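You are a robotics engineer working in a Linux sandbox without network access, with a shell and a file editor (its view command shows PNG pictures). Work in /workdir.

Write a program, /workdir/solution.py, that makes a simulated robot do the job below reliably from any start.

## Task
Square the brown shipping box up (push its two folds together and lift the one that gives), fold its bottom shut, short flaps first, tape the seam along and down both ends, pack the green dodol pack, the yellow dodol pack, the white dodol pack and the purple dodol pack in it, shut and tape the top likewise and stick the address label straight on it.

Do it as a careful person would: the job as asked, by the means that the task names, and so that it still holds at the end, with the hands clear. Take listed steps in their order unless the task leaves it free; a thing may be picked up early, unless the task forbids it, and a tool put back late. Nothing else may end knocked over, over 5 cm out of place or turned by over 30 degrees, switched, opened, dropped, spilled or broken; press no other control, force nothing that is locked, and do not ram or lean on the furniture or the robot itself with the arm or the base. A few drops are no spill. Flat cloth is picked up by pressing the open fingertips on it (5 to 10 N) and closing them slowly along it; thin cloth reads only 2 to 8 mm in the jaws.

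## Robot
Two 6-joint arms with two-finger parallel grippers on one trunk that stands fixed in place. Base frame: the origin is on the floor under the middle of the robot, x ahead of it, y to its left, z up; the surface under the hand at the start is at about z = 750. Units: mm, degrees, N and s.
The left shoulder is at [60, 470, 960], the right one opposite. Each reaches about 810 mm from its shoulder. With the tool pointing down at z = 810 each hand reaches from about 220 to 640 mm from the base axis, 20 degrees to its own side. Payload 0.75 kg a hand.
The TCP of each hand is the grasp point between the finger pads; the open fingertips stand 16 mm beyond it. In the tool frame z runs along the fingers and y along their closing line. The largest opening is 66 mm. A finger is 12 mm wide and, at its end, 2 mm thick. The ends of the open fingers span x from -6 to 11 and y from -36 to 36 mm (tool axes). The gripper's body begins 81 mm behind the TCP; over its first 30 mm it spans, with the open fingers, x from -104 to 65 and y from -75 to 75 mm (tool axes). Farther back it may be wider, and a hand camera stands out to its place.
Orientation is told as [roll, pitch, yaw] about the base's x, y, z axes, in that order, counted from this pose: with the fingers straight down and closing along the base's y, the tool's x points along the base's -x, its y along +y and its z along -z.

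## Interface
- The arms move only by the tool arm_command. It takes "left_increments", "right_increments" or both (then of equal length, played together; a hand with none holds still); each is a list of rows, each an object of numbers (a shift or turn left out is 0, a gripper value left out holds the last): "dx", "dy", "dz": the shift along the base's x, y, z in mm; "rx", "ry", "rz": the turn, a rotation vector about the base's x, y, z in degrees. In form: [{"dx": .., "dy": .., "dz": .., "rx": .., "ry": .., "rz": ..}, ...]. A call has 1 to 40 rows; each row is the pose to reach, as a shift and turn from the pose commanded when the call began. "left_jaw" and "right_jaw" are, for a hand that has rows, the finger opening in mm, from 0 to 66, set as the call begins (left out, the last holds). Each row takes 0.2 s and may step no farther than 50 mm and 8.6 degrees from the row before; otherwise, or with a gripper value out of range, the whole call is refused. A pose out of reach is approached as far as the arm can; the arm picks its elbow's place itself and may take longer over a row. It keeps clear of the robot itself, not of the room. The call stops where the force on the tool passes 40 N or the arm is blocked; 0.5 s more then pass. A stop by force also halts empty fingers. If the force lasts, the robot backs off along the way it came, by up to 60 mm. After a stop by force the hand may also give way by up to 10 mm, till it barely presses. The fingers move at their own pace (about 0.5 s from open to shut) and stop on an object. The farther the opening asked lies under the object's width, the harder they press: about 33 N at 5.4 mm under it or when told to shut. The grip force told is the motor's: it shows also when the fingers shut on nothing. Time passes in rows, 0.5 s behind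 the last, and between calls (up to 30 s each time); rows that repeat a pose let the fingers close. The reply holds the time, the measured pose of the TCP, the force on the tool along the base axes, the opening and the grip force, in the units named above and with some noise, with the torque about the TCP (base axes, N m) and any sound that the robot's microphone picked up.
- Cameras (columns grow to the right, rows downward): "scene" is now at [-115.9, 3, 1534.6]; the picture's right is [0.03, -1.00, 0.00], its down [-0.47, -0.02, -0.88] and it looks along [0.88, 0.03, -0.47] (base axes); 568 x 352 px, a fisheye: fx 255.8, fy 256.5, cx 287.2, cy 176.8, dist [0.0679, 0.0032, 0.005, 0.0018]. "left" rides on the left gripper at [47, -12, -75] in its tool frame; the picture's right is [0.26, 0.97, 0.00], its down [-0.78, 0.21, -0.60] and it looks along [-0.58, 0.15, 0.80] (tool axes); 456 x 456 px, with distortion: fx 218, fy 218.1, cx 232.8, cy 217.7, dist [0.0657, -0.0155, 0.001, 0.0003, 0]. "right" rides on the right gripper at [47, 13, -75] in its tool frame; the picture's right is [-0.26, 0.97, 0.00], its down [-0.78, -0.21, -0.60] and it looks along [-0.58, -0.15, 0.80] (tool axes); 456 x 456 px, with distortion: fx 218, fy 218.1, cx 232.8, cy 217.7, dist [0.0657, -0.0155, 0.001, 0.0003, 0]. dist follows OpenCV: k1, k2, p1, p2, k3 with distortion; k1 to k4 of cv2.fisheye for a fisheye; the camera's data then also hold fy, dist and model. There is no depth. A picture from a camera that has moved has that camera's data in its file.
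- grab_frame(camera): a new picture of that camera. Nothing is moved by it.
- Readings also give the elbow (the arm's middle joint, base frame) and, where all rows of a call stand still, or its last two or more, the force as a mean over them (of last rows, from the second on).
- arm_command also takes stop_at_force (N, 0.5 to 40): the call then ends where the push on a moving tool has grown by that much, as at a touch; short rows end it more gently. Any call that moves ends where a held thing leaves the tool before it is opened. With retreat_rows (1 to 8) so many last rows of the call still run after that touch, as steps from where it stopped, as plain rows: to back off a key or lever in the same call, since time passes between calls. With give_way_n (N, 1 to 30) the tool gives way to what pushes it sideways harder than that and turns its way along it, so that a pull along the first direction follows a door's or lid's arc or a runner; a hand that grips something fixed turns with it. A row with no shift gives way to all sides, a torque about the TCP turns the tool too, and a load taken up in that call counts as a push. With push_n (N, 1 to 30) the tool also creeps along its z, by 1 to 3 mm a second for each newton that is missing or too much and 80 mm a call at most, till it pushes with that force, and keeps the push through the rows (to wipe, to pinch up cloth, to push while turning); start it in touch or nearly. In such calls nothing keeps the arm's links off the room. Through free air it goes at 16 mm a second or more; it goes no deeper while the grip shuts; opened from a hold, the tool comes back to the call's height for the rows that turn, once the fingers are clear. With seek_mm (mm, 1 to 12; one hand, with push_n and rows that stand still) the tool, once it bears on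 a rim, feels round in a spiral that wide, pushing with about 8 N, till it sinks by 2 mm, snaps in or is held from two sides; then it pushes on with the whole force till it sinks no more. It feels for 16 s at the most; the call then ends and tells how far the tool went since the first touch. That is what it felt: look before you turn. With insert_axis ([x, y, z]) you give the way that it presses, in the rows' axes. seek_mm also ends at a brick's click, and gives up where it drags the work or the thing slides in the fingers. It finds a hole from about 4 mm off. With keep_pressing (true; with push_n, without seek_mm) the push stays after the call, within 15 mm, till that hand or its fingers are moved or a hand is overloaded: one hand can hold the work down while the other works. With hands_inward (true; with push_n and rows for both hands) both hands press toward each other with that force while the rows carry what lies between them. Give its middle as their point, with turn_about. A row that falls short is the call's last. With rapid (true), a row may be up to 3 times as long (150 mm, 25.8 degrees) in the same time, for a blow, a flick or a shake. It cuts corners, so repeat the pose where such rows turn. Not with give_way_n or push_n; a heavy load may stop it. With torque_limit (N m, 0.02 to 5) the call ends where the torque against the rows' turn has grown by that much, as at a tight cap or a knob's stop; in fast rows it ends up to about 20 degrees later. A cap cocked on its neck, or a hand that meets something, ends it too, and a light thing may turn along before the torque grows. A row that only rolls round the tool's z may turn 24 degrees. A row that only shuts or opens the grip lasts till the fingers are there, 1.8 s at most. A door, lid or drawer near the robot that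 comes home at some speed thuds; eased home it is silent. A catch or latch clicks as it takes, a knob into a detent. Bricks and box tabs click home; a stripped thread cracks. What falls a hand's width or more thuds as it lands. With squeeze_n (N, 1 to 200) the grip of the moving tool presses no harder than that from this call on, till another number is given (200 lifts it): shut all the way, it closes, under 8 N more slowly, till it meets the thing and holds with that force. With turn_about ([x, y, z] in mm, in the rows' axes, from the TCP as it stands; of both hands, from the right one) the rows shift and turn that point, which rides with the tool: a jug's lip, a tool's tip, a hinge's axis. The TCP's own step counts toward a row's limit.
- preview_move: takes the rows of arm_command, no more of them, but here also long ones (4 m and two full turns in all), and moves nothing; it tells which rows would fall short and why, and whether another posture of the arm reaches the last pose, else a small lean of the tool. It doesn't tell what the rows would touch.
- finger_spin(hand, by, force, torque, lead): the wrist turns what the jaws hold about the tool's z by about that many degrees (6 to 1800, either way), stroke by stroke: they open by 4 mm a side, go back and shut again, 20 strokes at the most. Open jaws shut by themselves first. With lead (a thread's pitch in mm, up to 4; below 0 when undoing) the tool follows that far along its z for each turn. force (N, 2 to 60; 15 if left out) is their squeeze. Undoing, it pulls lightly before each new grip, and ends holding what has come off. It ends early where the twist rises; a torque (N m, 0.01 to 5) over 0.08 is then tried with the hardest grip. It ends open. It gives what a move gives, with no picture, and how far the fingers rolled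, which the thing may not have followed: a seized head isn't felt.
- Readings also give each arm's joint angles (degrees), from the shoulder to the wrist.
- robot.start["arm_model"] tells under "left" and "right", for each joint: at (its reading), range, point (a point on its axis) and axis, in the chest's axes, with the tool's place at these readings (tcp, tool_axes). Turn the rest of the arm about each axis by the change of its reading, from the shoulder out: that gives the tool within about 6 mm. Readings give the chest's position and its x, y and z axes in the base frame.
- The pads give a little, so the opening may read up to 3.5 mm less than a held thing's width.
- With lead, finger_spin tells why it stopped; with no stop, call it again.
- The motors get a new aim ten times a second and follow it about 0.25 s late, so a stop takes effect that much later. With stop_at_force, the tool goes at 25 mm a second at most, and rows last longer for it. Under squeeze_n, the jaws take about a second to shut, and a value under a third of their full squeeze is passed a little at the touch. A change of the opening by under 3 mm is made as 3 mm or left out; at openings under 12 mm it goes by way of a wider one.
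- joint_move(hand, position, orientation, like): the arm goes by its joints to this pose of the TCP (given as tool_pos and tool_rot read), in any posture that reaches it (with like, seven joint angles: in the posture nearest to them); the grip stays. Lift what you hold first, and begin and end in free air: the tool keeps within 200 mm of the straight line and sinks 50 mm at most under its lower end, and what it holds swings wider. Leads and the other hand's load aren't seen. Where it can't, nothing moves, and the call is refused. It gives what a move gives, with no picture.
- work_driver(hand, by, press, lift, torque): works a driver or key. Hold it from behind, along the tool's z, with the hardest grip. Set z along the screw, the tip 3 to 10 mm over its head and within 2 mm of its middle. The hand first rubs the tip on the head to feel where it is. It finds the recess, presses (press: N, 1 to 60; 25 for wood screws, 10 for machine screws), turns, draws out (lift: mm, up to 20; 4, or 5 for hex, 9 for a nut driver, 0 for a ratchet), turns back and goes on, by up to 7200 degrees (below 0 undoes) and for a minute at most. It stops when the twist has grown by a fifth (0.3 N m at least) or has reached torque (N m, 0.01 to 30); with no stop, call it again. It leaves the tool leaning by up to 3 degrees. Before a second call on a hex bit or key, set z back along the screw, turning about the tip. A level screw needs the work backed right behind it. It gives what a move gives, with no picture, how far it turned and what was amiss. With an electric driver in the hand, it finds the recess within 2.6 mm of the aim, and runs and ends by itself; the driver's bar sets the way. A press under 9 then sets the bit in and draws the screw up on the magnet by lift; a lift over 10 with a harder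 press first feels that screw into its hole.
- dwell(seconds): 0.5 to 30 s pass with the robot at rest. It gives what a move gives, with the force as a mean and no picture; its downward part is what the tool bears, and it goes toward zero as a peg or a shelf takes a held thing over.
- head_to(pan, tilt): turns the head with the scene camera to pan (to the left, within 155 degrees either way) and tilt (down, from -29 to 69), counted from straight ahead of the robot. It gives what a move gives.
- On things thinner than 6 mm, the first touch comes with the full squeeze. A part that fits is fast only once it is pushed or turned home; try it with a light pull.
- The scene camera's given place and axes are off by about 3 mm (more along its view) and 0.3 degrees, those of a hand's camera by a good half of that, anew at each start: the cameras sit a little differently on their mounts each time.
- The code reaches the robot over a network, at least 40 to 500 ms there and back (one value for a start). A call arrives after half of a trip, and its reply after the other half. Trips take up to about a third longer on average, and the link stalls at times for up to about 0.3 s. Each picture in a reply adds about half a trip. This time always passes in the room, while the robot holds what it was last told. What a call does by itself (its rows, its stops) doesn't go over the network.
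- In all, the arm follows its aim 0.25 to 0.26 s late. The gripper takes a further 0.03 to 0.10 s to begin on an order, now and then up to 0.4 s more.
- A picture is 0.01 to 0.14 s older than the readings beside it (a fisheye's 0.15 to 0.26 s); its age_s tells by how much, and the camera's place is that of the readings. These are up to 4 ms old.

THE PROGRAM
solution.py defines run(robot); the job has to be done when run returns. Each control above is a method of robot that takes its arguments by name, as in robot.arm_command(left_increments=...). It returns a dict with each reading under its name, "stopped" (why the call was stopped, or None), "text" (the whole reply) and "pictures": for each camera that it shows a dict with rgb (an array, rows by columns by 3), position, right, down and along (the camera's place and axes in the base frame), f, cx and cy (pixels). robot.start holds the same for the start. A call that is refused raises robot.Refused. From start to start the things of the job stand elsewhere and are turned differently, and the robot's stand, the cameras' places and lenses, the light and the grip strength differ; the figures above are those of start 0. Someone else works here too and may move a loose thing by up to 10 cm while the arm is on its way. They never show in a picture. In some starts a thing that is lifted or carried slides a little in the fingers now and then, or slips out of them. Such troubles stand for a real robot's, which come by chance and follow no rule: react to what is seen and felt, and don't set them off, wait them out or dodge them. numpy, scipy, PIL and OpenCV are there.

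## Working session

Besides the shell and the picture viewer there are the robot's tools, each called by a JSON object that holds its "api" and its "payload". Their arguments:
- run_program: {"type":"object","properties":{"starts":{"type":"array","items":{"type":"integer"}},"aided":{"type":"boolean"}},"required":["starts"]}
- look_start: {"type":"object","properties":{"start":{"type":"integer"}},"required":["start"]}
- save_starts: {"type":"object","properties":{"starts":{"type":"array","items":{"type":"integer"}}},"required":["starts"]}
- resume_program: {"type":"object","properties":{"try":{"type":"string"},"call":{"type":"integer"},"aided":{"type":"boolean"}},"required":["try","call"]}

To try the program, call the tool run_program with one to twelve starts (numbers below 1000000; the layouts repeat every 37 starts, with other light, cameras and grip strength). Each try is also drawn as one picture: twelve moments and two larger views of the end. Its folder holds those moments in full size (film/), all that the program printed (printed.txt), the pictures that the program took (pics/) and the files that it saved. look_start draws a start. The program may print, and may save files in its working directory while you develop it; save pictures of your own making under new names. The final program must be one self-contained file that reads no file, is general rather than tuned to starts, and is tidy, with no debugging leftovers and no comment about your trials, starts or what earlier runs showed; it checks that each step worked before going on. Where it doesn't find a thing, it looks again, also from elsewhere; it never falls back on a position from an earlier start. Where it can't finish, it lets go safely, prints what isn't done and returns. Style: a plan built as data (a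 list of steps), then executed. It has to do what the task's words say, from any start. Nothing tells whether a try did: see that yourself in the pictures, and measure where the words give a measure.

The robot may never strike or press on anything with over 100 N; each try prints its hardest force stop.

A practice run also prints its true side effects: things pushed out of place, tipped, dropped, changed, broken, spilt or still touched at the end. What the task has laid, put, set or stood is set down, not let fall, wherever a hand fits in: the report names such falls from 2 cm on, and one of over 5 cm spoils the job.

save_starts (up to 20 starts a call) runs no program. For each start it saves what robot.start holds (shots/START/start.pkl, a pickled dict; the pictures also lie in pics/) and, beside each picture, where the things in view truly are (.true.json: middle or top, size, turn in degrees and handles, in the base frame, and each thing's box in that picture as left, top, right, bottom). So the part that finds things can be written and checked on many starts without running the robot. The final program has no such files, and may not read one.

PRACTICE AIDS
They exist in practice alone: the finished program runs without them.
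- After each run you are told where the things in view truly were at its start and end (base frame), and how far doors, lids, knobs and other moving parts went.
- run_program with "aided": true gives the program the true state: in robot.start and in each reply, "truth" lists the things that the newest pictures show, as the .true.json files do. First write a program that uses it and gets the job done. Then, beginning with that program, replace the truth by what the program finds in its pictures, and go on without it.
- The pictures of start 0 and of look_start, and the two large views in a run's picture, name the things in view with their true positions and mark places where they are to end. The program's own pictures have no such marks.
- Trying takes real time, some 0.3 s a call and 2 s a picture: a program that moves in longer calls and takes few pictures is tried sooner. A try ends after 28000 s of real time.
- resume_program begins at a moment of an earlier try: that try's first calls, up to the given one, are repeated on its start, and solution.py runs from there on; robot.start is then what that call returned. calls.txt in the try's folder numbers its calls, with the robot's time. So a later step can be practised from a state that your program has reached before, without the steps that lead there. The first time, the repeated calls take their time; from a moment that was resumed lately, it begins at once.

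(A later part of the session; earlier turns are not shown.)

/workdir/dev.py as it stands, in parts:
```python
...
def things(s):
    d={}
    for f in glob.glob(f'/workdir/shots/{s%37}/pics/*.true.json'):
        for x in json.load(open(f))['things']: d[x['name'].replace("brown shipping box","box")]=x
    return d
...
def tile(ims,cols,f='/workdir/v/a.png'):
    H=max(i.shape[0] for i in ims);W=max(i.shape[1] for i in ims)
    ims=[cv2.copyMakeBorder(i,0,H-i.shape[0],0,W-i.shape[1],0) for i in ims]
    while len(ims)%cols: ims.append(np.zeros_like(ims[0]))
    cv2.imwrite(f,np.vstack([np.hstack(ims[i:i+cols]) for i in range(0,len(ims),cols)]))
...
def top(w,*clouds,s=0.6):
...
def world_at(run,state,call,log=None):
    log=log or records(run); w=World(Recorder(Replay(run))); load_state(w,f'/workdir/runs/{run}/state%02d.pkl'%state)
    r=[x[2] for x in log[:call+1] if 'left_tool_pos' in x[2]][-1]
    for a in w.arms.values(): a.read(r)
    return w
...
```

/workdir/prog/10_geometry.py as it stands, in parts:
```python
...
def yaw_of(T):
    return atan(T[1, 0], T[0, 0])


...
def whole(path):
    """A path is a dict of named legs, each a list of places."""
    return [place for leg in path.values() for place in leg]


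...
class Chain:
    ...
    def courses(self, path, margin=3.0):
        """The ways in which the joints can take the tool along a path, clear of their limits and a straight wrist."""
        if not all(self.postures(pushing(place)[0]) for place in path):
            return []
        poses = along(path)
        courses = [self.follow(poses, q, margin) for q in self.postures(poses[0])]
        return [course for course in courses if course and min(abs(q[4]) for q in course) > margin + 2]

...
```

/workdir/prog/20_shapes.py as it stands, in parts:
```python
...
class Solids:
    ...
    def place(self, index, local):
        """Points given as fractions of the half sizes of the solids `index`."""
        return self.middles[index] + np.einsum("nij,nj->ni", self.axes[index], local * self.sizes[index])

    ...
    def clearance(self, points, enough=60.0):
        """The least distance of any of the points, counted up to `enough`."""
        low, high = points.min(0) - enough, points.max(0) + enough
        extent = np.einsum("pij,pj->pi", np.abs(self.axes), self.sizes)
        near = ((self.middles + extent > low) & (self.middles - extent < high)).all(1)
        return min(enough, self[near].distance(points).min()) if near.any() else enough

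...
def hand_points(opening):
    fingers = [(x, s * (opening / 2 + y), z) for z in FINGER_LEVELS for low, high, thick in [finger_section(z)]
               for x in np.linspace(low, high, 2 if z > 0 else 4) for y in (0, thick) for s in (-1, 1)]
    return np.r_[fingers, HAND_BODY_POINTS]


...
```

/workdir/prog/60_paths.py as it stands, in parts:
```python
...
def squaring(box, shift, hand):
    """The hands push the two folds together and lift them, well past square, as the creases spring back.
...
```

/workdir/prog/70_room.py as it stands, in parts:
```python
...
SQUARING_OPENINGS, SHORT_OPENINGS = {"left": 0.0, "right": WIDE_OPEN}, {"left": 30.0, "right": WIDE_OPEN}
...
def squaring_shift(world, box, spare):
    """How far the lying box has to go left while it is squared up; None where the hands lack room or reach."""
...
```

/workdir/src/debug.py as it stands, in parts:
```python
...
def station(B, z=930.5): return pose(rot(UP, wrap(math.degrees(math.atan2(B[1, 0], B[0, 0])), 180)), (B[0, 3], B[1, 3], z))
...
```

```bash
cd /workdir; cat runs/104_start50/printed.txt | cut -c1-220 | head -50; ls runs/104_start50; cat prog/95_debug.py prog/96_devrun.py; cat ed.py
```

```text
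FAILED 3@141 the right hand has no room or no reach at the box square_up reach 
    box l 475 -241 -47 sq 15 [0 0 0 0]
FAILED 3@151 the right hand has no room or no reach at the box square_up reach 
    box l 475 -241 -47 sq 15 [0 0 0 0]
FAILED 3@161 the right hand has no room or no reach at the box square_up reach 
    box l 475 -241 -47 sq 15 [0 0 0 0]
FAILED 3@171 the right hand has no room or no reach at the box square_up reach 
    box l 475 -241 -47 sq 15 [0 0 0 0]
FAILED 3@181 the right hand has no room or no reach at the box square_up reach 
    box l 475 -241 -47 sq 15 [0 0 0 0]
FAILED 3@191 the right hand has no room or no reach at the box square_up reach 
    box l 475 -241 -47 sq 15 [0 0 0 0]
FAILED 3@201 the right hand has no room or no reach at the box square_up reach 
    box l 475 -241 -47 sq 15 [0 0 0 0]
FAILED 3@211 the right hand has no room or no reach at the box square_up reach 
    box l 475 -241 -47 sq 15 [0 0 0 0]
calls.txt
film
film.png
pics
printed.txt
record.pkl
solution.py
state01.pkl
state02.pkl
state03.pkl
state83.pkl


# ---------------------------------------------------------------- development only
import pickle, sys, time, traceback, os
np.set_printoptions(precision=1, suppress=True, linewidth=200)
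TRUTH, RECORD, OFFLINE = {}, [], False


class Recorder:
    def __init__(self, robot):
        self.robot, self.Refused, self.start = robot, robot.Refused, robot.start
        if len(robot.start.get("pictures", {})) < 3:
            self.start = dict(robot.start, pictures=pickle.load(open("/workdir/shots/0/start.pkl", "rb"))["pictures"])
            if "left_tool_pos" not in self.start: self.start = dict(robot.dwell(seconds=0.5), pictures=self.start["pictures"])
        self.note("start", {}, self.start)

    def note(self, name, arguments, reply):
        TRUTH.update({x["name"].replace("brown shipping box", "box"): dict(x, call=len(RECORD)) for x in reply.get("truth", [])})
        if OFFLINE: RECORD.append(None); return
        r = dict(reply)
        r["pictures"] = {c: dict(p, rgb=cv2.imencode(".png", np.asarray(p["rgb"]))[1]) for c, p in reply.get("pictures", {}).items()}
        RECORD.append(None)
        with open("record.pkl", "ab") as f: pickle.dump((name, {k: v for k, v in arguments.items() if "increments" not in k}, r), f)

    def __getattr__(self, name):
        def call(**arguments):
            try: reply = getattr(self.robot, name)(**arguments)
            except self.Refused as e:
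                self.note(name, arguments, {"refused": str(e)}); raise
            self.note(name, arguments, reply)
            return reply
        return call


def true_place(name):
    x = TRUTH.get({"gun": "red tape gun", "feeder": "address label"}.get(name, name + " dodol pack"))
    if x is None: return None
    if name == "feeder": return level(*x["centre"][:2], 825, x["yaw"] + 90) @ inv(LABEL_ON_FEEDER)
    return level(*x["centre"][:2], x["foot_top_z"][0], x["yaw"])


def true_box():
    """pose of the box's own frame (z toward its top), its square angle and flaps, from the newest truth"""
    parts = {k: x for k, x in TRUTH.items() if k == "box" or k.startswith("box ") and "now" in x}
    if not parts: return None
    newest = max(x["call"] for x in parts.values())
    square = 2
    walls = [(x["call"], 180 - x["now"] if "back" in k else x["now"]) for k, x in parts.items() if "wall" in k]
    if walls: square = max(walls)[1]
    flaps = np.zeros((2, 4)); M = box_solids(square, OPEN, OPEN).middles; P, Q = [], []
    for w, n in enumerate(("front", "right", "back", "left")):
        x = parts.get("box %s wall" % n if w else "box")
        if x and x["call"] == newest: P.append(M[w]); Q.append(x["centre"])
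        for e, s in ((0, -1), (1, 1)):
            x = parts.get("box %s %s flap" % (n, ("bottom", "top")[e]))
            if x: flaps[e, w] = x["now"]
            if x and x["call"] == newest: P.append(M[w] + UP * s * HALF_HEIGHT[w]); Q.append(x["pivot"])
    P, Q = np.array(P), np.array(Q, float)
    if len(P) < 3 or np.linalg.svd(P - P.mean(0))[1][1] < 20: return None
    R = Rotation.align_vectors(Q - Q.mean(0), P - P.mean(0))[0].as_matrix()
    return pose(R, Q.mean(0) - R @ P.mean(0)), square, flaps


def place_error(A, B, period=360):
    return "-" if B is None else "%.1f %.1f %.1f" % (*(A[:2, 3] - B[:2, 3]), wrap(yaw_of(A) - yaw_of(B), period))


def box_report(world):
    t = true_box(); B = world.box
    if B is None: return ""
    s = "box %s %.0f %.0f %.0f sq %.0f %s" % (B.stance[0], *B.place[:2, 3], yaw_of(B.place), B.square, B.flaps.round().astype(int))
    if t is None: return s
    T, square, flaps = t; D = inv(B.middle) @ T; own = T[:3, :3].T @ B.middle[:3, :3]
    end = int(own[2, 2] > 0); N = np.array([-Y, -X, Y, X]); order = [int(np.argmax(N @ own @ n)) for n in N]
    e = inv(B.place)[:3, :3] @ (B.middle[:3, 3] - T[:3, 3])
    return s + " TRUE sq %.0f %s err %.1f %.1f %.1f yaw %.1f tilt %.0f" % (square, flaps[end][order].round().astype(int), *e, wrap(yaw_of(B.middle) - yaw_of(T), 180), acos(abs(D[2, 2]))) + (" low %s" % flaps[1 - end].round().astype(int) if np.abs(flaps[1 - end] - 90 * (B.stance == "upright")).max() > 4 else "")


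def save_state(world, index):
    if OFFLINE: return
    state = {k: v for k, v in vars(world).items() if k not in ("robot", "reply")}
    with open("state%02d.pkl" % index, "wb") as f: Pickler(f).dump((len(RECORD), state, dict(TRUTH)))


class Pickler(pickle.Pickler):
    def persistent_id(self, x):
        if isinstance(x, type) and x.__name__ in ("Arm", "Chain", "Box", "Solids", "View", "Layout"): return x.__name__


class Unpickler(pickle.Unpickler):
    def persistent_load(self, name): return globals()[name]


def load_state(world, path):
    with open(path, "rb") as f: calls, state, truth = Unpickler(f).load()
    vars(world).update(state); world.shapes["gun"] = next(g for g in GUN_STANCES if np.allclose(g.middles, world.shapes["gun"].middles)); TRUTH.update({k: dict(x, call=-1) for k, x in truth.items()})
    return calls




def true_gun(world):
    from scipy.optimize import least_squares
    x, arm = TRUTH["red tape gun"], world["right"]
    make = lambda p: arm.T @ small_move(p) @ arm.in_hand
    def res(p):
        G = make(p)
        return np.r_[G[:3, 3] - x["centre"], apply(G, (-93.6, -18, 0)) - x["handles"][0], acos(G[2, 2]) - x["tilt"], p[:3] * (0.3, 0, 0.3), p[3:] * 0.02]
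    return make(least_squares(res, np.zeros(6)).x)


def tell_roller(world):
    R = world["right"]; t = true_box(); lid = world.box.lid
    if t: lid = level(*t[0][:2, 3], lid[2, 3], yaw_of(lid) + wrap(yaw_of(t[0]) - yaw_of(lid), 180))
    G = inv(lid) @ true_gun(world); K = inv(world.box.lid) @ R.T @ R.in_hand
    print("k%.0f,%.0f" % tuple(apply(K, ROLLER)[[0, 2]]), "T%.0f,%.0f" % tuple(apply(G, (141, -48, 0))[[0, 2]]), said(world), end="|"); world.sounds.clear()


def said(world):
    return "".join({"rip": "r", "snap": "S"}.get(s, " " + s + " ") for s in world.sounds)


def run(robot):
    world = World(Recorder(robot))
    if STATE:
        load_state(world, STATE)
        for arm in world.arms.values(): arm.read(world.reply)
    look = World.find_box
    def find_box(self, *a, **k):
        try: return look(self, *a, **k)
        finally:
            if VERBOSE: print("   ", len(RECORD) - 1, box_report(self))
    World.find_box = find_box
    find = World.find
    def find_thing(self, name, *a, **k):
        find(self, name, *a, **k); T = self.places[name]; P = true_place(name)
        if VERBOSE and self.station is not None and P is not None and (norm(T[:2, 3] - P[:2, 3]) > 7 or abs(wrap(yaw_of(T) - yaw_of(P), 180)) > 3): print("   ", len(RECORD) - 1, name, place_error(T, P, 180))
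        return T
    World.find = find_thing
    slide_ = slide_box
    def slide_noted(w, goal, paths):
        if VERBOSE: print("    slide", list(paths), "to %.0f %.0f %.0f" % (*goal[:2, 3], yaw_of(goal)))
        slide_(w, goal, paths)
    globals()["slide_box"] = slide_noted
    in_hand = World.find_in_hand
    def find_in_hand(self, hand, *a):
        H = self[hand].in_hand; in_hand(self, hand, *a); D = self[hand].in_hand @ inv(H)
        if VERBOSE: print("   ", len(RECORD) - 1, "in hand", self[hand].holds, rotvec(D[:3, :3]), D[:3, 3])
    World.find_in_hand = find_in_hand
    depth_ = roller_depth; seen = [None]
    def noted_depth(w):
        d = depth_(w); t = true_box()
        if seen[0] != len(RECORD) and re.search(r"heard:.*rip", w.reply["text"]):
            seen[0] = len(RECORD); T = ""
            if t and "red tape gun" in TRUTH:
                lid = level(*t[0][:2, 3], t[0][2, 3] + 51.5, wrap(yaw_of(t[0]) + 26, 180) - 26); T = "T%.0f" % -apply(inv(lid) @ true_gun(w), (141, -48, 0))[2]
            print("[d%.0f%s]" % (d, T), end="")
        return d
    globals()["roller_depth"] = noted_depth
    in_place = World.in_place
    def noted_place(self, name, view):
        ok = in_place(self, name, view)
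        if not ok: print("[%d %s moved]" % (len(RECORD) - 1, name[0]), end="")
        return ok
    World.in_place = noted_place
    try:
        if "before" in globals(): before(world)
        for index, (task, *actions) in list(enumerate(PLAN))[FIRST:UPTO]:
            t = time.process_time(); world.box_may_be = []
            for attempt in range(TRIES):
                try:
                    world.attempt = attempt
                    if attempt: take_stock(world)
                    for action in actions: action(world)
                    break
                except Failed as e:
                    print("FAILED %d@%d" % (index, len(RECORD) - 1), re.sub(r"stopped in |the force on the tool passed its limit |[(;] ?the (readings|commanded).*", "", str(e)), *["%s" % f.name for f in traceback.extract_tb(e.__traceback__)[1:3]], said(world)); save_state(world, 80 + index); world.sounds.clear()
                    for c in ("scene", "left", "right"): world.look(c)
                    print("   ", box_report(world))
            else: return
            if VERBOSE: print(index, task, "call", len(RECORD) - 1, "t %.0f" % world.reply["time_s"], said(world))
            elif attempt or world.sounds or index == 15: print("%d@%d" % (index, len(RECORD) - 1), said(world), end="; ")
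            world.sounds.clear(); save_state(world, index + 1)
        if "after" in globals(): after(world)
    except Exception: traceback.print_exc(file=sys.stdout)
import re
def sub(f,a,b,n=1):
    f=[x for x in __import__('glob').glob('/workdir/prog/%s*'%f)][0]
    s=open(f).read(); assert s.count(a)>=1,(f,a); open(f,'w').write(s.replace(a,b) if n==0 else s.replace(a,b,n))
def fn(f,name,text):
    """replaces a top-level function or a method (with its indentation) by text"""
    f=[x for x in __import__('glob').glob('/workdir/prog/%s*'%f)][0]
    s=open(f).read(); m=re.search(r'^( *)def %s\(.*?\n(?=\n*(?:^\1\S|^\S|\Z))(?<!,\n)'%name,s,re.M|re.S); assert m,(f,name)
    rest=s[m.end():]
    open(f,'w').write(s[:m.start()]+(text.strip('\n')+'\n'+rest if text.strip() else rest.lstrip('\n')))
```

```bash
cd /workdir; cat runs/104_start44/printed.txt | cut -c1-220 | head -40; ls runs/104_start44; cat prog/10_geometry.py
```

```text
FAILED 2@105 neither hand has room and reach at the white put_aside slide_pack 
    box l 431 -159 -77 sq 2 [0 0 0 0]
FAILED 2@112 neither hand has room and reach at the white put_aside slide_pack 
    box l 432 -159 -77 sq 2 [0 0 0 0]
FAILED 2@118 neither hand has room and reach at the white put_aside slide_pack 
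    box l 432 -159 -77 sq 2 [0 0 0 0]
FAILED 2@124 neither hand has room and reach at the white put_aside slide_pack 
    box l 432 -159 -77 sq 2 [0 0 0 0]
FAILED 2@130 neither hand has room and reach at the white put_aside slide_pack 
    box l 432 -159 -77 sq 2 [0 0 0 0]
FAILED 2@136 neither hand has room and reach at the white put_aside slide_pack 
    box l 432 -159 -77 sq 2 [0 0 0 0]
FAILED 2@142 neither hand has room and reach at the white put_aside slide_pack 
    box l 432 -159 -77 sq 2 [0 0 0 0]
FAILED 2@148 neither hand has room and reach at the white put_aside slide_pack 
    box l 432 -159 -77 sq 2 [0 0 0 0]
calls.txt
film
film.png
pics
printed.txt
record.pkl
solution.py
state01.pkl
state02.pkl
state82.pkl
# ---------------------------------------------------------------- geometry (mm, degrees)

X, Y, UP = np.eye(3)
SIDE = {"left": 1.0, "right": -1.0}
OTHER = {"left": "right", "right": "left"}


def vec(*v):
    return np.array(v, float)


def norm(v):
    return math.sqrt(np.dot(v, v))


def unit(v):
    return np.asarray(v, float) / norm(v)


def sin(degrees):
    return math.sin(math.radians(degrees))


def cos(degrees):
    return math.cos(math.radians(degrees))


def atan(y, x):
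    return math.degrees(math.atan2(y, x))


def acos(x):
    return math.degrees(math.acos(max(-1.0, min(1.0, x))))


def wrap(degrees, period=360.0):
    return (degrees + period / 2) % period - period / 2


def cross(a, b):
    return vec(a[1] * b[2] - a[2] * b[1], a[2] * b[0] - a[0] * b[2], a[0] * b[1] - a[1] * b[0])


def from_rotvec(v):
    return cv2.Rodrigues(np.radians(np.asarray(v, float)))[0]


def rotvec(R):
    return np.degrees(cv2.Rodrigues(np.ascontiguousarray(R))[0].ravel())


def rot(axis, degrees):
    return from_rotvec(unit(axis) * degrees)


def pose(R=None, p=None):
    T = np.eye(4)
    if R is not None:
        T[:3, :3] = R
    if p is not None:
        T[:3, 3] = p
    return T


def level(x, y, z, yaw):
    return pose(rot(UP, yaw), (x, y, z))


def small_move(p):
    """The pose of three turns and three shifts."""
    return pose(from_rotvec(p[:3]), p[3:6])


def yaw_of(T):
    return atan(T[1, 0], T[0, 0])


def inv(T):
    return pose(T[:3, :3].T, -T[:3, :3].T @ T[:3, 3])


def apply(T, points):
    return np.asarray(points, float) @ T[:3, :3].T + T[:3, 3]


def shifted(T, d):
    return pose(T[:3, :3], T[:3, 3] + d)


def raised(T, height):
    return shifted(T, UP * height)


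def backed(T, distance):
    return shifted(T, -distance * T[:3, 2])


def slid(T, numbers):
    """A pose shifted on the bench and turned about the upright."""
    return pose(rot(UP, numbers[2]) @ T[:3, :3], T[:3, 3] + (numbers[0], numbers[1], 0))


def blend(A, B, t):
    R = from_rotvec(t * rotvec(B[:3, :3] @ A[:3, :3].T)) @ A[:3, :3]
    return pose(R, A[:3, 3] + t * (B[:3, 3] - A[:3, 3]))


def gap(A, B):
    """Distance and angle between two poses."""
    return norm(A[:3, 3] - B[:3, 3]), acos(((A[:3, :3] * B[:3, :3]).sum() - 1) / 2)


def alike(A, B, distance, turn):
    """Whether two places on the bench are about the same, half turns aside."""
    return gap(A, B)[0] < distance and abs(wrap(yaw_of(A) - yaw_of(B), 180)) < turn


def lean(bearing, tilt):
    """The direction that leans from straight down toward a bearing."""
    return vec(cos(bearing) * sin(tilt), sin(bearing) * sin(tilt), -cos(tilt))


def tool_axes(along, closing):
    """Axes of a tool whose fingers point `along` and close as nearly as can be along `closing`."""
    z = unit(along)
    y = unit(closing - z * np.dot(closing, z))
    return np.column_stack([cross(y, z), y, z])


def touching(R, point, part):
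    """The tool pose with axes R that has its point `part` on `point`."""
    return pose(R, point - R @ np.asarray(part, float))


def pushing(place):
    """A place on a path is a pose, or a pose and the force to push with there."""
    return place if isinstance(place, tuple) else (place, np.zeros(3))


def spaced(starts, paths, step, turn):
    """The paths of one or two hands cut into rows of pose and push that keep in step with each other."""
    rows, at = {h: [] for h in paths}, {h: pushing(place) for h, place in starts.items()}
    for i in range(max(map(len, paths.values()))):
        to = {h: pushing(p[min(i, len(p) - 1)]) for h, p in paths.items()}
        n = math.ceil(max(max(*np.divide(gap(at[h][0], to[h][0]), (step, turn)), norm(at[h][1] - to[h][1]) / 3, 1)
                          for h in paths))
        for h in paths:
            rows[h] += [(blend(at[h][0], to[h][0], k / n), at[h][1] + k / n * (to[h][1] - at[h][1]))
                        for k in range(1, n + 1)]
        at = to
    return rows


def whole(path):
    """A path is a dict of named legs, each a list of places."""
    return [place for leg in path.values() for place in leg]


def along(path, step=30.0, turn=7.0):
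    """Closely spaced poses of one path."""
    poses = [pushing(place)[0] for place in path]
    return [T for T, _ in spaced({0: poses[0]}, {0: poses}, step, turn)[0]]


# ---------------------------------------------------------------- arm kinematics

UPPER_ARM, UPPER_ARM_BEND, FOREARM, HAND_LENGTH = 305.9, 11.31, 300.0, 199.8
JOINT_LOW = vec(-175, -104, 22, -175, -105, -175)
JOINT_HIGH = vec(175, 70, 178, 175, 126, 175)
TOOL_DOWN = np.diag([-1.0, 1.0, -1.0])


def turn_zy(a, b):
    """A turn about z, then one about the turned y."""
    ca, sa, cb, sb = cos(a), sin(a), cos(b), sin(b)
    return np.array([[ca * cb, -sa, ca * sb], [sa * cb, ca, sa * sb], [-sb, 0, cb]])


def joint_margin(q):
    return float(min((q - JOINT_LOW).min(), (JOINT_HIGH - q).min()))


class Chain:
    """The links and the six joints of an arm."""

    def __init__(self, hand):
        self.hand, self.sign, self.shoulder = hand, -SIDE[hand], vec(59.7, 470 * SIDE[hand], 960)

    def forward(self, q):
        """Tool pose, elbow and wrist."""
        s = self.sign
        elbow = self.shoulder + turn_zy(s * q[0], q[1] + UPPER_ARM_BEND)[:, 2] * UPPER_ARM
        R = turn_zy(s * q[0], q[1] + q[2])
        wrist = elbow + R[:, 2] * FOREARM
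        R = R @ turn_zy(s * q[3], q[4]) @ turn_zy(s * q[5], 0)
        return pose(R, wrist + R[:, 2] * HAND_LENGTH), elbow, wrist

    def tool(self, q):
        return self.forward(q)[0]

    def farther(self, place, by):
        """A place moved away from the shoulder."""
        return shifted(place, by * unit((place[:3, 3] - self.shoulder) * (1, 1, 0)))

    def postures(self, T):
        """Both wrist postures for a tool pose, within the joints' ranges or not; none if it is too far."""
        s, w = self.sign, T[:3, 3] - T[:3, 2] * HAND_LENGTH - self.shoulder
        d = norm(w)
        if not 60 < d < UPPER_ARM + FOREARM:
            return []
        swing = atan(w[1], w[0])
        q1 = acos(w[2] / d) - acos((UPPER_ARM ** 2 + d * d - FOREARM ** 2) / (2 * UPPER_ARM * d)) - UPPER_ARM_BEND
        q2 = 180 - acos((UPPER_ARM ** 2 + FOREARM ** 2 - d * d) / (2 * UPPER_ARM * FOREARM)) + UPPER_ARM_BEND
        M = turn_zy(swing, q1 + q2).T @ T[:3, :3]
        a, b, c = atan(M[1, 2], M[0, 2]), acos(M[2, 2]), atan(M[2, 1], -M[2, 0])
        return [vec(s * swing, q1, q2, s * a, b, s * c),
                vec(s * swing, q1, q2, s * wrap(a + 180), -b, s * wrap(c + 180))]

    def nearest(self, T, like):
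        return min(self.postures(T), key=lambda q: np.abs(wrap(q - like))[3:].sum(), default=None)

    def follow(self, poses, q, margin=1.5):
        """Joint angles along closely spaced poses from the posture q on; None where the arm cannot follow."""
        course = []
        for T in poses:
            last, q = q, self.nearest(T, q)
            if q is None or joint_margin(q) < margin or np.abs(q - last).max() > 45:
                return None
            course.append(q)
        return course

    def courses(self, path, margin=3.0):
        """The ways in which the joints can take the tool along a path, clear of their limits and a straight wrist."""
        if not all(self.postures(pushing(place)[0]) for place in path):
            return []
        poses = along(path)
        courses = [self.follow(poses, q, margin) for q in self.postures(poses[0])]
        return [course for course in courses if course and min(abs(q[4]) for q in course) > margin + 2]

    def torques(self, q, load, push, tip):
        """What each joint bears (N m) with a held `load` (kg, middle) while the tool's point `tip` pushes."""
        T, elbow, wrist = self.forward(q)
        s, shoulder = self.sign, self.shoulder
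        pitch, forearm = rot(UP, s * q[0])[:, 1], unit(wrist - elbow)
        axes = np.array([s * UP, pitch, pitch, s * forearm, rot(forearm, s * q[3]) @ pitch, s * T[:3, 2]])
        origins = np.array([shoulder, shoulder, elbow, wrist, wrist, wrist])
        torques, weight = np.zeros(6), -9.81 * UP
        for force, at, joints in ((0.8 * weight, shoulder + 0.75 * (elbow - shoulder), 2),
                                  (0.75 * weight, elbow + 0.55 * (wrist - elbow), 3),
                                  (0.9 * weight, apply(T, (-8, 0, -120)), 6),
                                  (load[0] * weight, apply(T, load[1]), 6), (-push, apply(T, tip), 6)):
            torques[:joints] += (axes[:joints] * np.cross((at - origins[:joints]) / 1000, force)).sum(1)
        return torques

    def clearance(self, course, points, obstacles, needed=-math.inf):
        """How near the points of the hand, and the forearm, come to the obstacles; gives up once below `needed`."""
        least = math.inf
        for q in course:
            T, elbow, wrist = self.forward(q)
            least = min(least, obstacles.clearance(apply(T, points)),
                        obstacles.clearance(np.linspace(elbow, wrist, 12), 90) - 32)
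            if least < needed:
                break
        return least
```

```bash
cd /workdir; cat > t13.py <<'E'
from dev import *
w=world_at('104_start50',83,211)
print('box',w.box.place[:3,3],yaw_of(w.box.place),w.box.square, 'near',w.near_edge, 'station',w.station[:2,3])
for n,T in w.places.items(): print(n,T[:3,3],round(yaw_of(T)))
for spare in (0,2,6,12): print(spare,squaring_shift(w,w.box,spare))
sh=squaring_shift(w,w.box,0)
for hand,op in SQUARING_OPENINGS.items():
    P=squaring(w.box,sh,hand)
    for name,ob in (('things',w.things('box')),('bounds',w.bounds),('both',w.things('box')+w.bounds)):
        for p in P:
            print(hand,name,[round(w[hand].clearance(c,hand_points(op),ob),1) for c in w[hand].courses(whole(p))],end=' ')
        print()
cv2.imwrite('v/a.png',top(w))
w=world_at('104_start44',82,148)
print('box',w.box.place[:3,3],yaw_of(w.box.place),w.box.square, 'near',w.near_edge, 'station',w.station[:2,3])
for n,T in w.places.items(): print(n,T[:3,3],round(yaw_of(T)))
tile([cv2.imread('v/a.png'),top(w)],1)
E
python3 t13.py; cat prog/20_shapes.py | sed -n 60,217p
```

```text
box [ 475.1 -241.4  750. ] -46.845968424331474 15.322503821422366 near 234.0 station [385. -40.]
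feeder [585.7 136.  750. ] -1
gun [ 461.3 -544.7  750. ] 23
green [ 56.7  79.4 834. ] 91
purple [-41.2 210.2 834. ] 89
yellow [-41.7  82.3 834. ] 88
white [ 57.7 210.1 834. ] 89
0 0
2 None
6 None
12 None
left things [] left things [] left things [] left things [58] left things [] left things [] 
left bounds [] left bounds [] left bounds [] left bounds [np.float64(10.4)] left bounds [] left bounds [] 
left both [] left both [] left both [] left both [np.float64(10.4)] left both [] left both [] 
right things [58] right things [] right things [] right things [] 
right bounds [np.float64(-31.1)] right bounds [] right bounds [] right bounds [] 
right both [np.float64(-31.1)] right both [] right both [] right both [] 
box [ 431.7 -158.9  750. ] -76.90341765978769 2.0004119085208307 near 282.0 station [385. -40.]
feeder [694.  204.9 750. ] 24
gun [ 495.5 -455.2  750. ] -8
green [ 55.9  79.8 834. ] 90
purple [ 56.3 211.2 834. ] 91
yellow [-43.8  80.8 834. ] 89
white [ 707.9 -303.   750. ] 167
        d[np.abs(d) < 1e-9] = 1e-9
        a, b = (-self.sizes[:, None] - o) / d, (self.sizes[:, None] - o) / d
        near, far = np.minimum(a, b).max(-1), np.maximum(a, b).min(-1)
        for i in np.flatnonzero(self.rounds):
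            slope, half = (d[i, :, :2] ** 2).sum(1), d[i, :, :2] @ o[i, 0, :2]
            root = half ** 2 - slope * (o[i, 0, :2] @ o[i, 0, :2] - self.sizes[i, 0] ** 2)
            near[i] = np.where(root > 0, np.maximum(near[i], (-half - np.sqrt(np.abs(root))) / slope), np.inf)
            far[i] = np.minimum(far[i], (-half + np.sqrt(np.abs(root))) / slope)
        return np.where((near <= far) & (near > 0), near, np.inf).T


def block(colour, low, high):
    return Solids(np.add(low, high) / 2, np.eye(3), np.subtract(high, low) / 2, [colour])


def cylinder(colour, x, y, radius, low, high):
    return Solids((x, y, (low + high) / 2), np.eye(3), (radius, radius, (high - low) / 2), [colour], [True])


def link(start, end, radius):
    axes = tool_axes(end - start, cross(end - start, vec(0.01, 0.02, 1)))
    return Solids((start + end) / 2, axes, (radius, radius, norm(end - start) / 2 + radius / 2), ["robot"], [True])


NOTHING = Solids([], [], [], [])
BENCH_Z, DECK_Z, DECK_EDGE = 750.0, 834.0, 180.0
BENCH = block("bench", (220, -1500, 700), (1200, 900, BENCH_Z))
STAND = (block("deck", (-300, -620, 700), (DECK_EDGE, 620, DECK_Z)) + block("robot", (-300, -60, 700), (-190, 60, 1600))
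         + cylinder("robot", 60, 470, 65, 800, 1000) + cylinder("robot", 60, -470, 65, 800, 1000))

# The hand, in the tool's frame. Its fingers taper to a thin tip.
TIP = vec(3.5, 0, 16)
HAND_BODY = (block("robot", (-30, -75, -105), (15, 75, -75)) + block("robot", (30, -34, -97), (65, 34, -68))
             + block("robot", (-104, -25, -140), (-40, 25, -81)) + block("robot", (-40, -35, -215), (35, 35, -105)))
HAND_BODY_POINTS = HAND_BODY.points()
FINGER_LEVELS = (16, 8, 0, -10, -20, -30, -42, -55, -68)
CAMERA_IN_TOOL = {hand: pose(tool_axes(vec(-0.58, 0.15 * s, 0.8), vec(-0.78, 0.21 * s, -0.6)), (47, -12.5 * s, -75))
                  for hand, s in SIDE.items()}


def finger_section(z):
    """Least x, greatest x and thickness of a finger at this z of the tool."""
    return (np.interp(-z, (-16, 52), (-4, -32)), np.interp(-z, (-16, 52), (11, 31)),
            np.interp(-z, (-16, 30, 55), (2, 20, 25)))


def hand_points(opening):
    fingers = [(x, s * (opening / 2 + y), z) for z in FINGER_LEVELS for low, high, thick in [finger_section(z)]
               for x in np.linspace(low, high, 2 if z > 0 else 4) for y in (0, thick) for s in (-1, 1)]
    return np.r_[fingers, HAND_BODY_POINTS]


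def hand_solids(opening):
    solids = HAND_BODY
    for outer, inner in zip(FINGER_LEVELS, FINGER_LEVELS[1:]):
        low, high, thick = finger_section(inner)
        solids = (solids + block("robot", (low, opening / 2, inner), (high, opening / 2 + thick, outer))
                  + block("robot", (low, -opening / 2 - thick, inner), (high, -opening / 2, outer)))
    return solids


# The box: four walls and eight flaps. Standing, its x runs along the seam, away from the robot.
LENGTH, WIDTH, BOARD, FLAP, SLOT = 220.0, 160.0, 3.5, 81.0, 3.0
RIGHT, NEAR, LEFT, FAR = range(4)
HALF_HEIGHT, OUTWARD = vec(48, 44, 48, 44), np.array([-Y, -X, Y, X])
OPEN, SHUT = np.zeros(4), np.full(4, 90.0)


def box_solids(square, lower, upper):
    """The box about its middle. `square` is 90 once it is squared up; a flap is at 0 in line with its wall."""
    across, outward = vec(-cos(square), sin(square), 0), vec(sin(square), cos(square), 0)
    normal = np.array([-Y, -outward, Y, outward])
    middle = np.array([-across * WIDTH, -X * LENGTH, across * WIDTH, X * LENGTH]) / 2 + normal * BOARD / 2
    lengthwise, up = np.array([X, across, X, across]), np.tile(UP, (4, 1))
    half, thin = vec(LENGTH, WIDTH, LENGTH, WIDTH) / 2, np.full(4, BOARD / 2)
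    middles, axes, sizes = [middle], [np.stack([lengthwise, up, normal], -1)], [np.c_[half, HALF_HEIGHT, thin]]
    for flaps, sign in ((lower, -1), (upper, 1)):
        t = np.radians(flaps)[:, None]
        out, face = sign * up * np.cos(t) - normal * np.sin(t), normal * np.cos(t) + sign * up * np.sin(t)
        middles.append(middle + sign * up * HALF_HEIGHT[:, None] + out * FLAP / 2 + (face - normal) * BOARD / 2)
        axes.append(np.stack([lengthwise, out, face], -1))
        sizes.append(np.c_[half - SLOT, np.full(4, FLAP / 2), thin])
    return Solids(np.concatenate(middles), np.concatenate(axes), np.concatenate(sizes), ["card"] * 12)


class Box:
    """The box's stance ("lying", "bottom up" or "upright"), its place on the bench and how it is folded.

    Lying, the x of its place runs from the left fold to the right one; standing, `flaps` are the upper ones.
    """

    def __init__(self, stance, place, square=90.0, flaps=OPEN):
        self.stance, self.place, self.square, self.flaps = stance, place, square, np.array(flaps, float)

    def but(self, **changes):
        return Box(**dict(vars(self), **changes))

    def bent(self, change):
        return self.but(square=self.square + change[0], flaps=self.flaps + change[1:])

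    def sprung(self, walls, angles):
        """The box with the flaps of these walls at any of these angles."""
        choices = [angles if wall in walls else [angle] for wall, angle in enumerate(self.flaps)]
        return [self.but(flaps=flaps) for flaps in itertools.product(*choices)]

    @property
    def looseness(self):
        """How far the walls and the upper flaps may have moved unseen."""
        walls = self.stance != "upright" and self.square > 5 and self.flaps.min() < 70
        return 0.01 + np.r_[5 * walls, 8 * (self.flaps < 70) * (self.stance != "lying")]

    @property
    def frame(self):
        """Its middle in the frame of its place."""
        if self.stance == "lying":
            return pose(np.column_stack([-X, UP, Y]), UP * (BOARD + WIDTH / 2 * sin(self.square)))
        return pose(None, UP * (HALF_HEIGHT[0] + (FLAP if self.stance == "bottom up" else 2)))

    @property
    def middle(self):
        return self.place @ self.frame

    @property
    def lid(self):
        """The middle of the upper face, once that is shut."""
        return raised(self.middle, HALF_HEIGHT[0] + BOARD)

    def body(self):
        return box_solids(self.square, SHUT if self.stance == "upright" else OPEN, self.flaps)

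    def shape(self):
        return self.body().at(self.frame)

    def solids(self):
        return self.body().at(self.middle)


# A pack, the feeder and the gun have their frames on the bench under their middles; x is along the long side of a
# pack, into the feeder from its label's side, and toward the gun's roller.
PACK_SIZE = vec(85, 48, 36)
PACK_TOP = block("", (-36, -18, 36), (36, 18, 36.1)).points(5)
ON_ITS_SIDE = pose(rot(X, 90), (0, PACK_SIZE[2] / 2, PACK_SIZE[1] / 2))
PACK_COLOURS = ("green", "yellow", "white", "purple")
FEEDER = block("slate", (-45, -60, 0), (60, 60, 73.7)) + block("steel", (-58, -50, 70), (-45, 50, 74.4))
LABEL = block("white", (-45, -30, -0.2), (45, 30, 0.2))
LABEL_POINTS = LABEL.grown(vec(-6, -6, 0)).points(8)
LABEL_ON_FEEDER = pose(None, (-37, 0, 75))
GUN = (cylinder("red", 35.5, 8, 36, 5, 55) + cylinder("tape", 35.5, 8, 54.5, 5, 53)
       + block("red", (-153, -28.8, 11), (-22, -7.2, 47)) + cylinder("black", 141, -50, 11, 4, 55)
       + block("steel", (-38, -38, 0), (130, 0, 3)) + block("steel", (85, -38, 0), (130, -22, 53)))
ROLLER, ROLL = vec(141, -50, 29), 1
GUN_STANCES = [GUN] + [GUN.at(pose(rot(Y, -pitch) @ rot(X, 90 * s), (0, 29 * s, height)))
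                       for s, pitch, height in ((1, 6, 46), (-1, 21, 49), (-1, 4, 60), (-1, -12, 70))]
SHAPES = {colour: block(colour, PACK_SIZE * (-0.5, -0.5, 0), PACK_SIZE * (0.5, 0.5, 1)) for colour in PACK_COLOURS}
SHAPES.update(feeder=FEEDER + LABEL.at(LABEL_ON_FEEDER), gun=GUN, label=LABEL)
MASSES = dict(dict.fromkeys(PACK_COLOURS, 0.15), gun=0.4)
```

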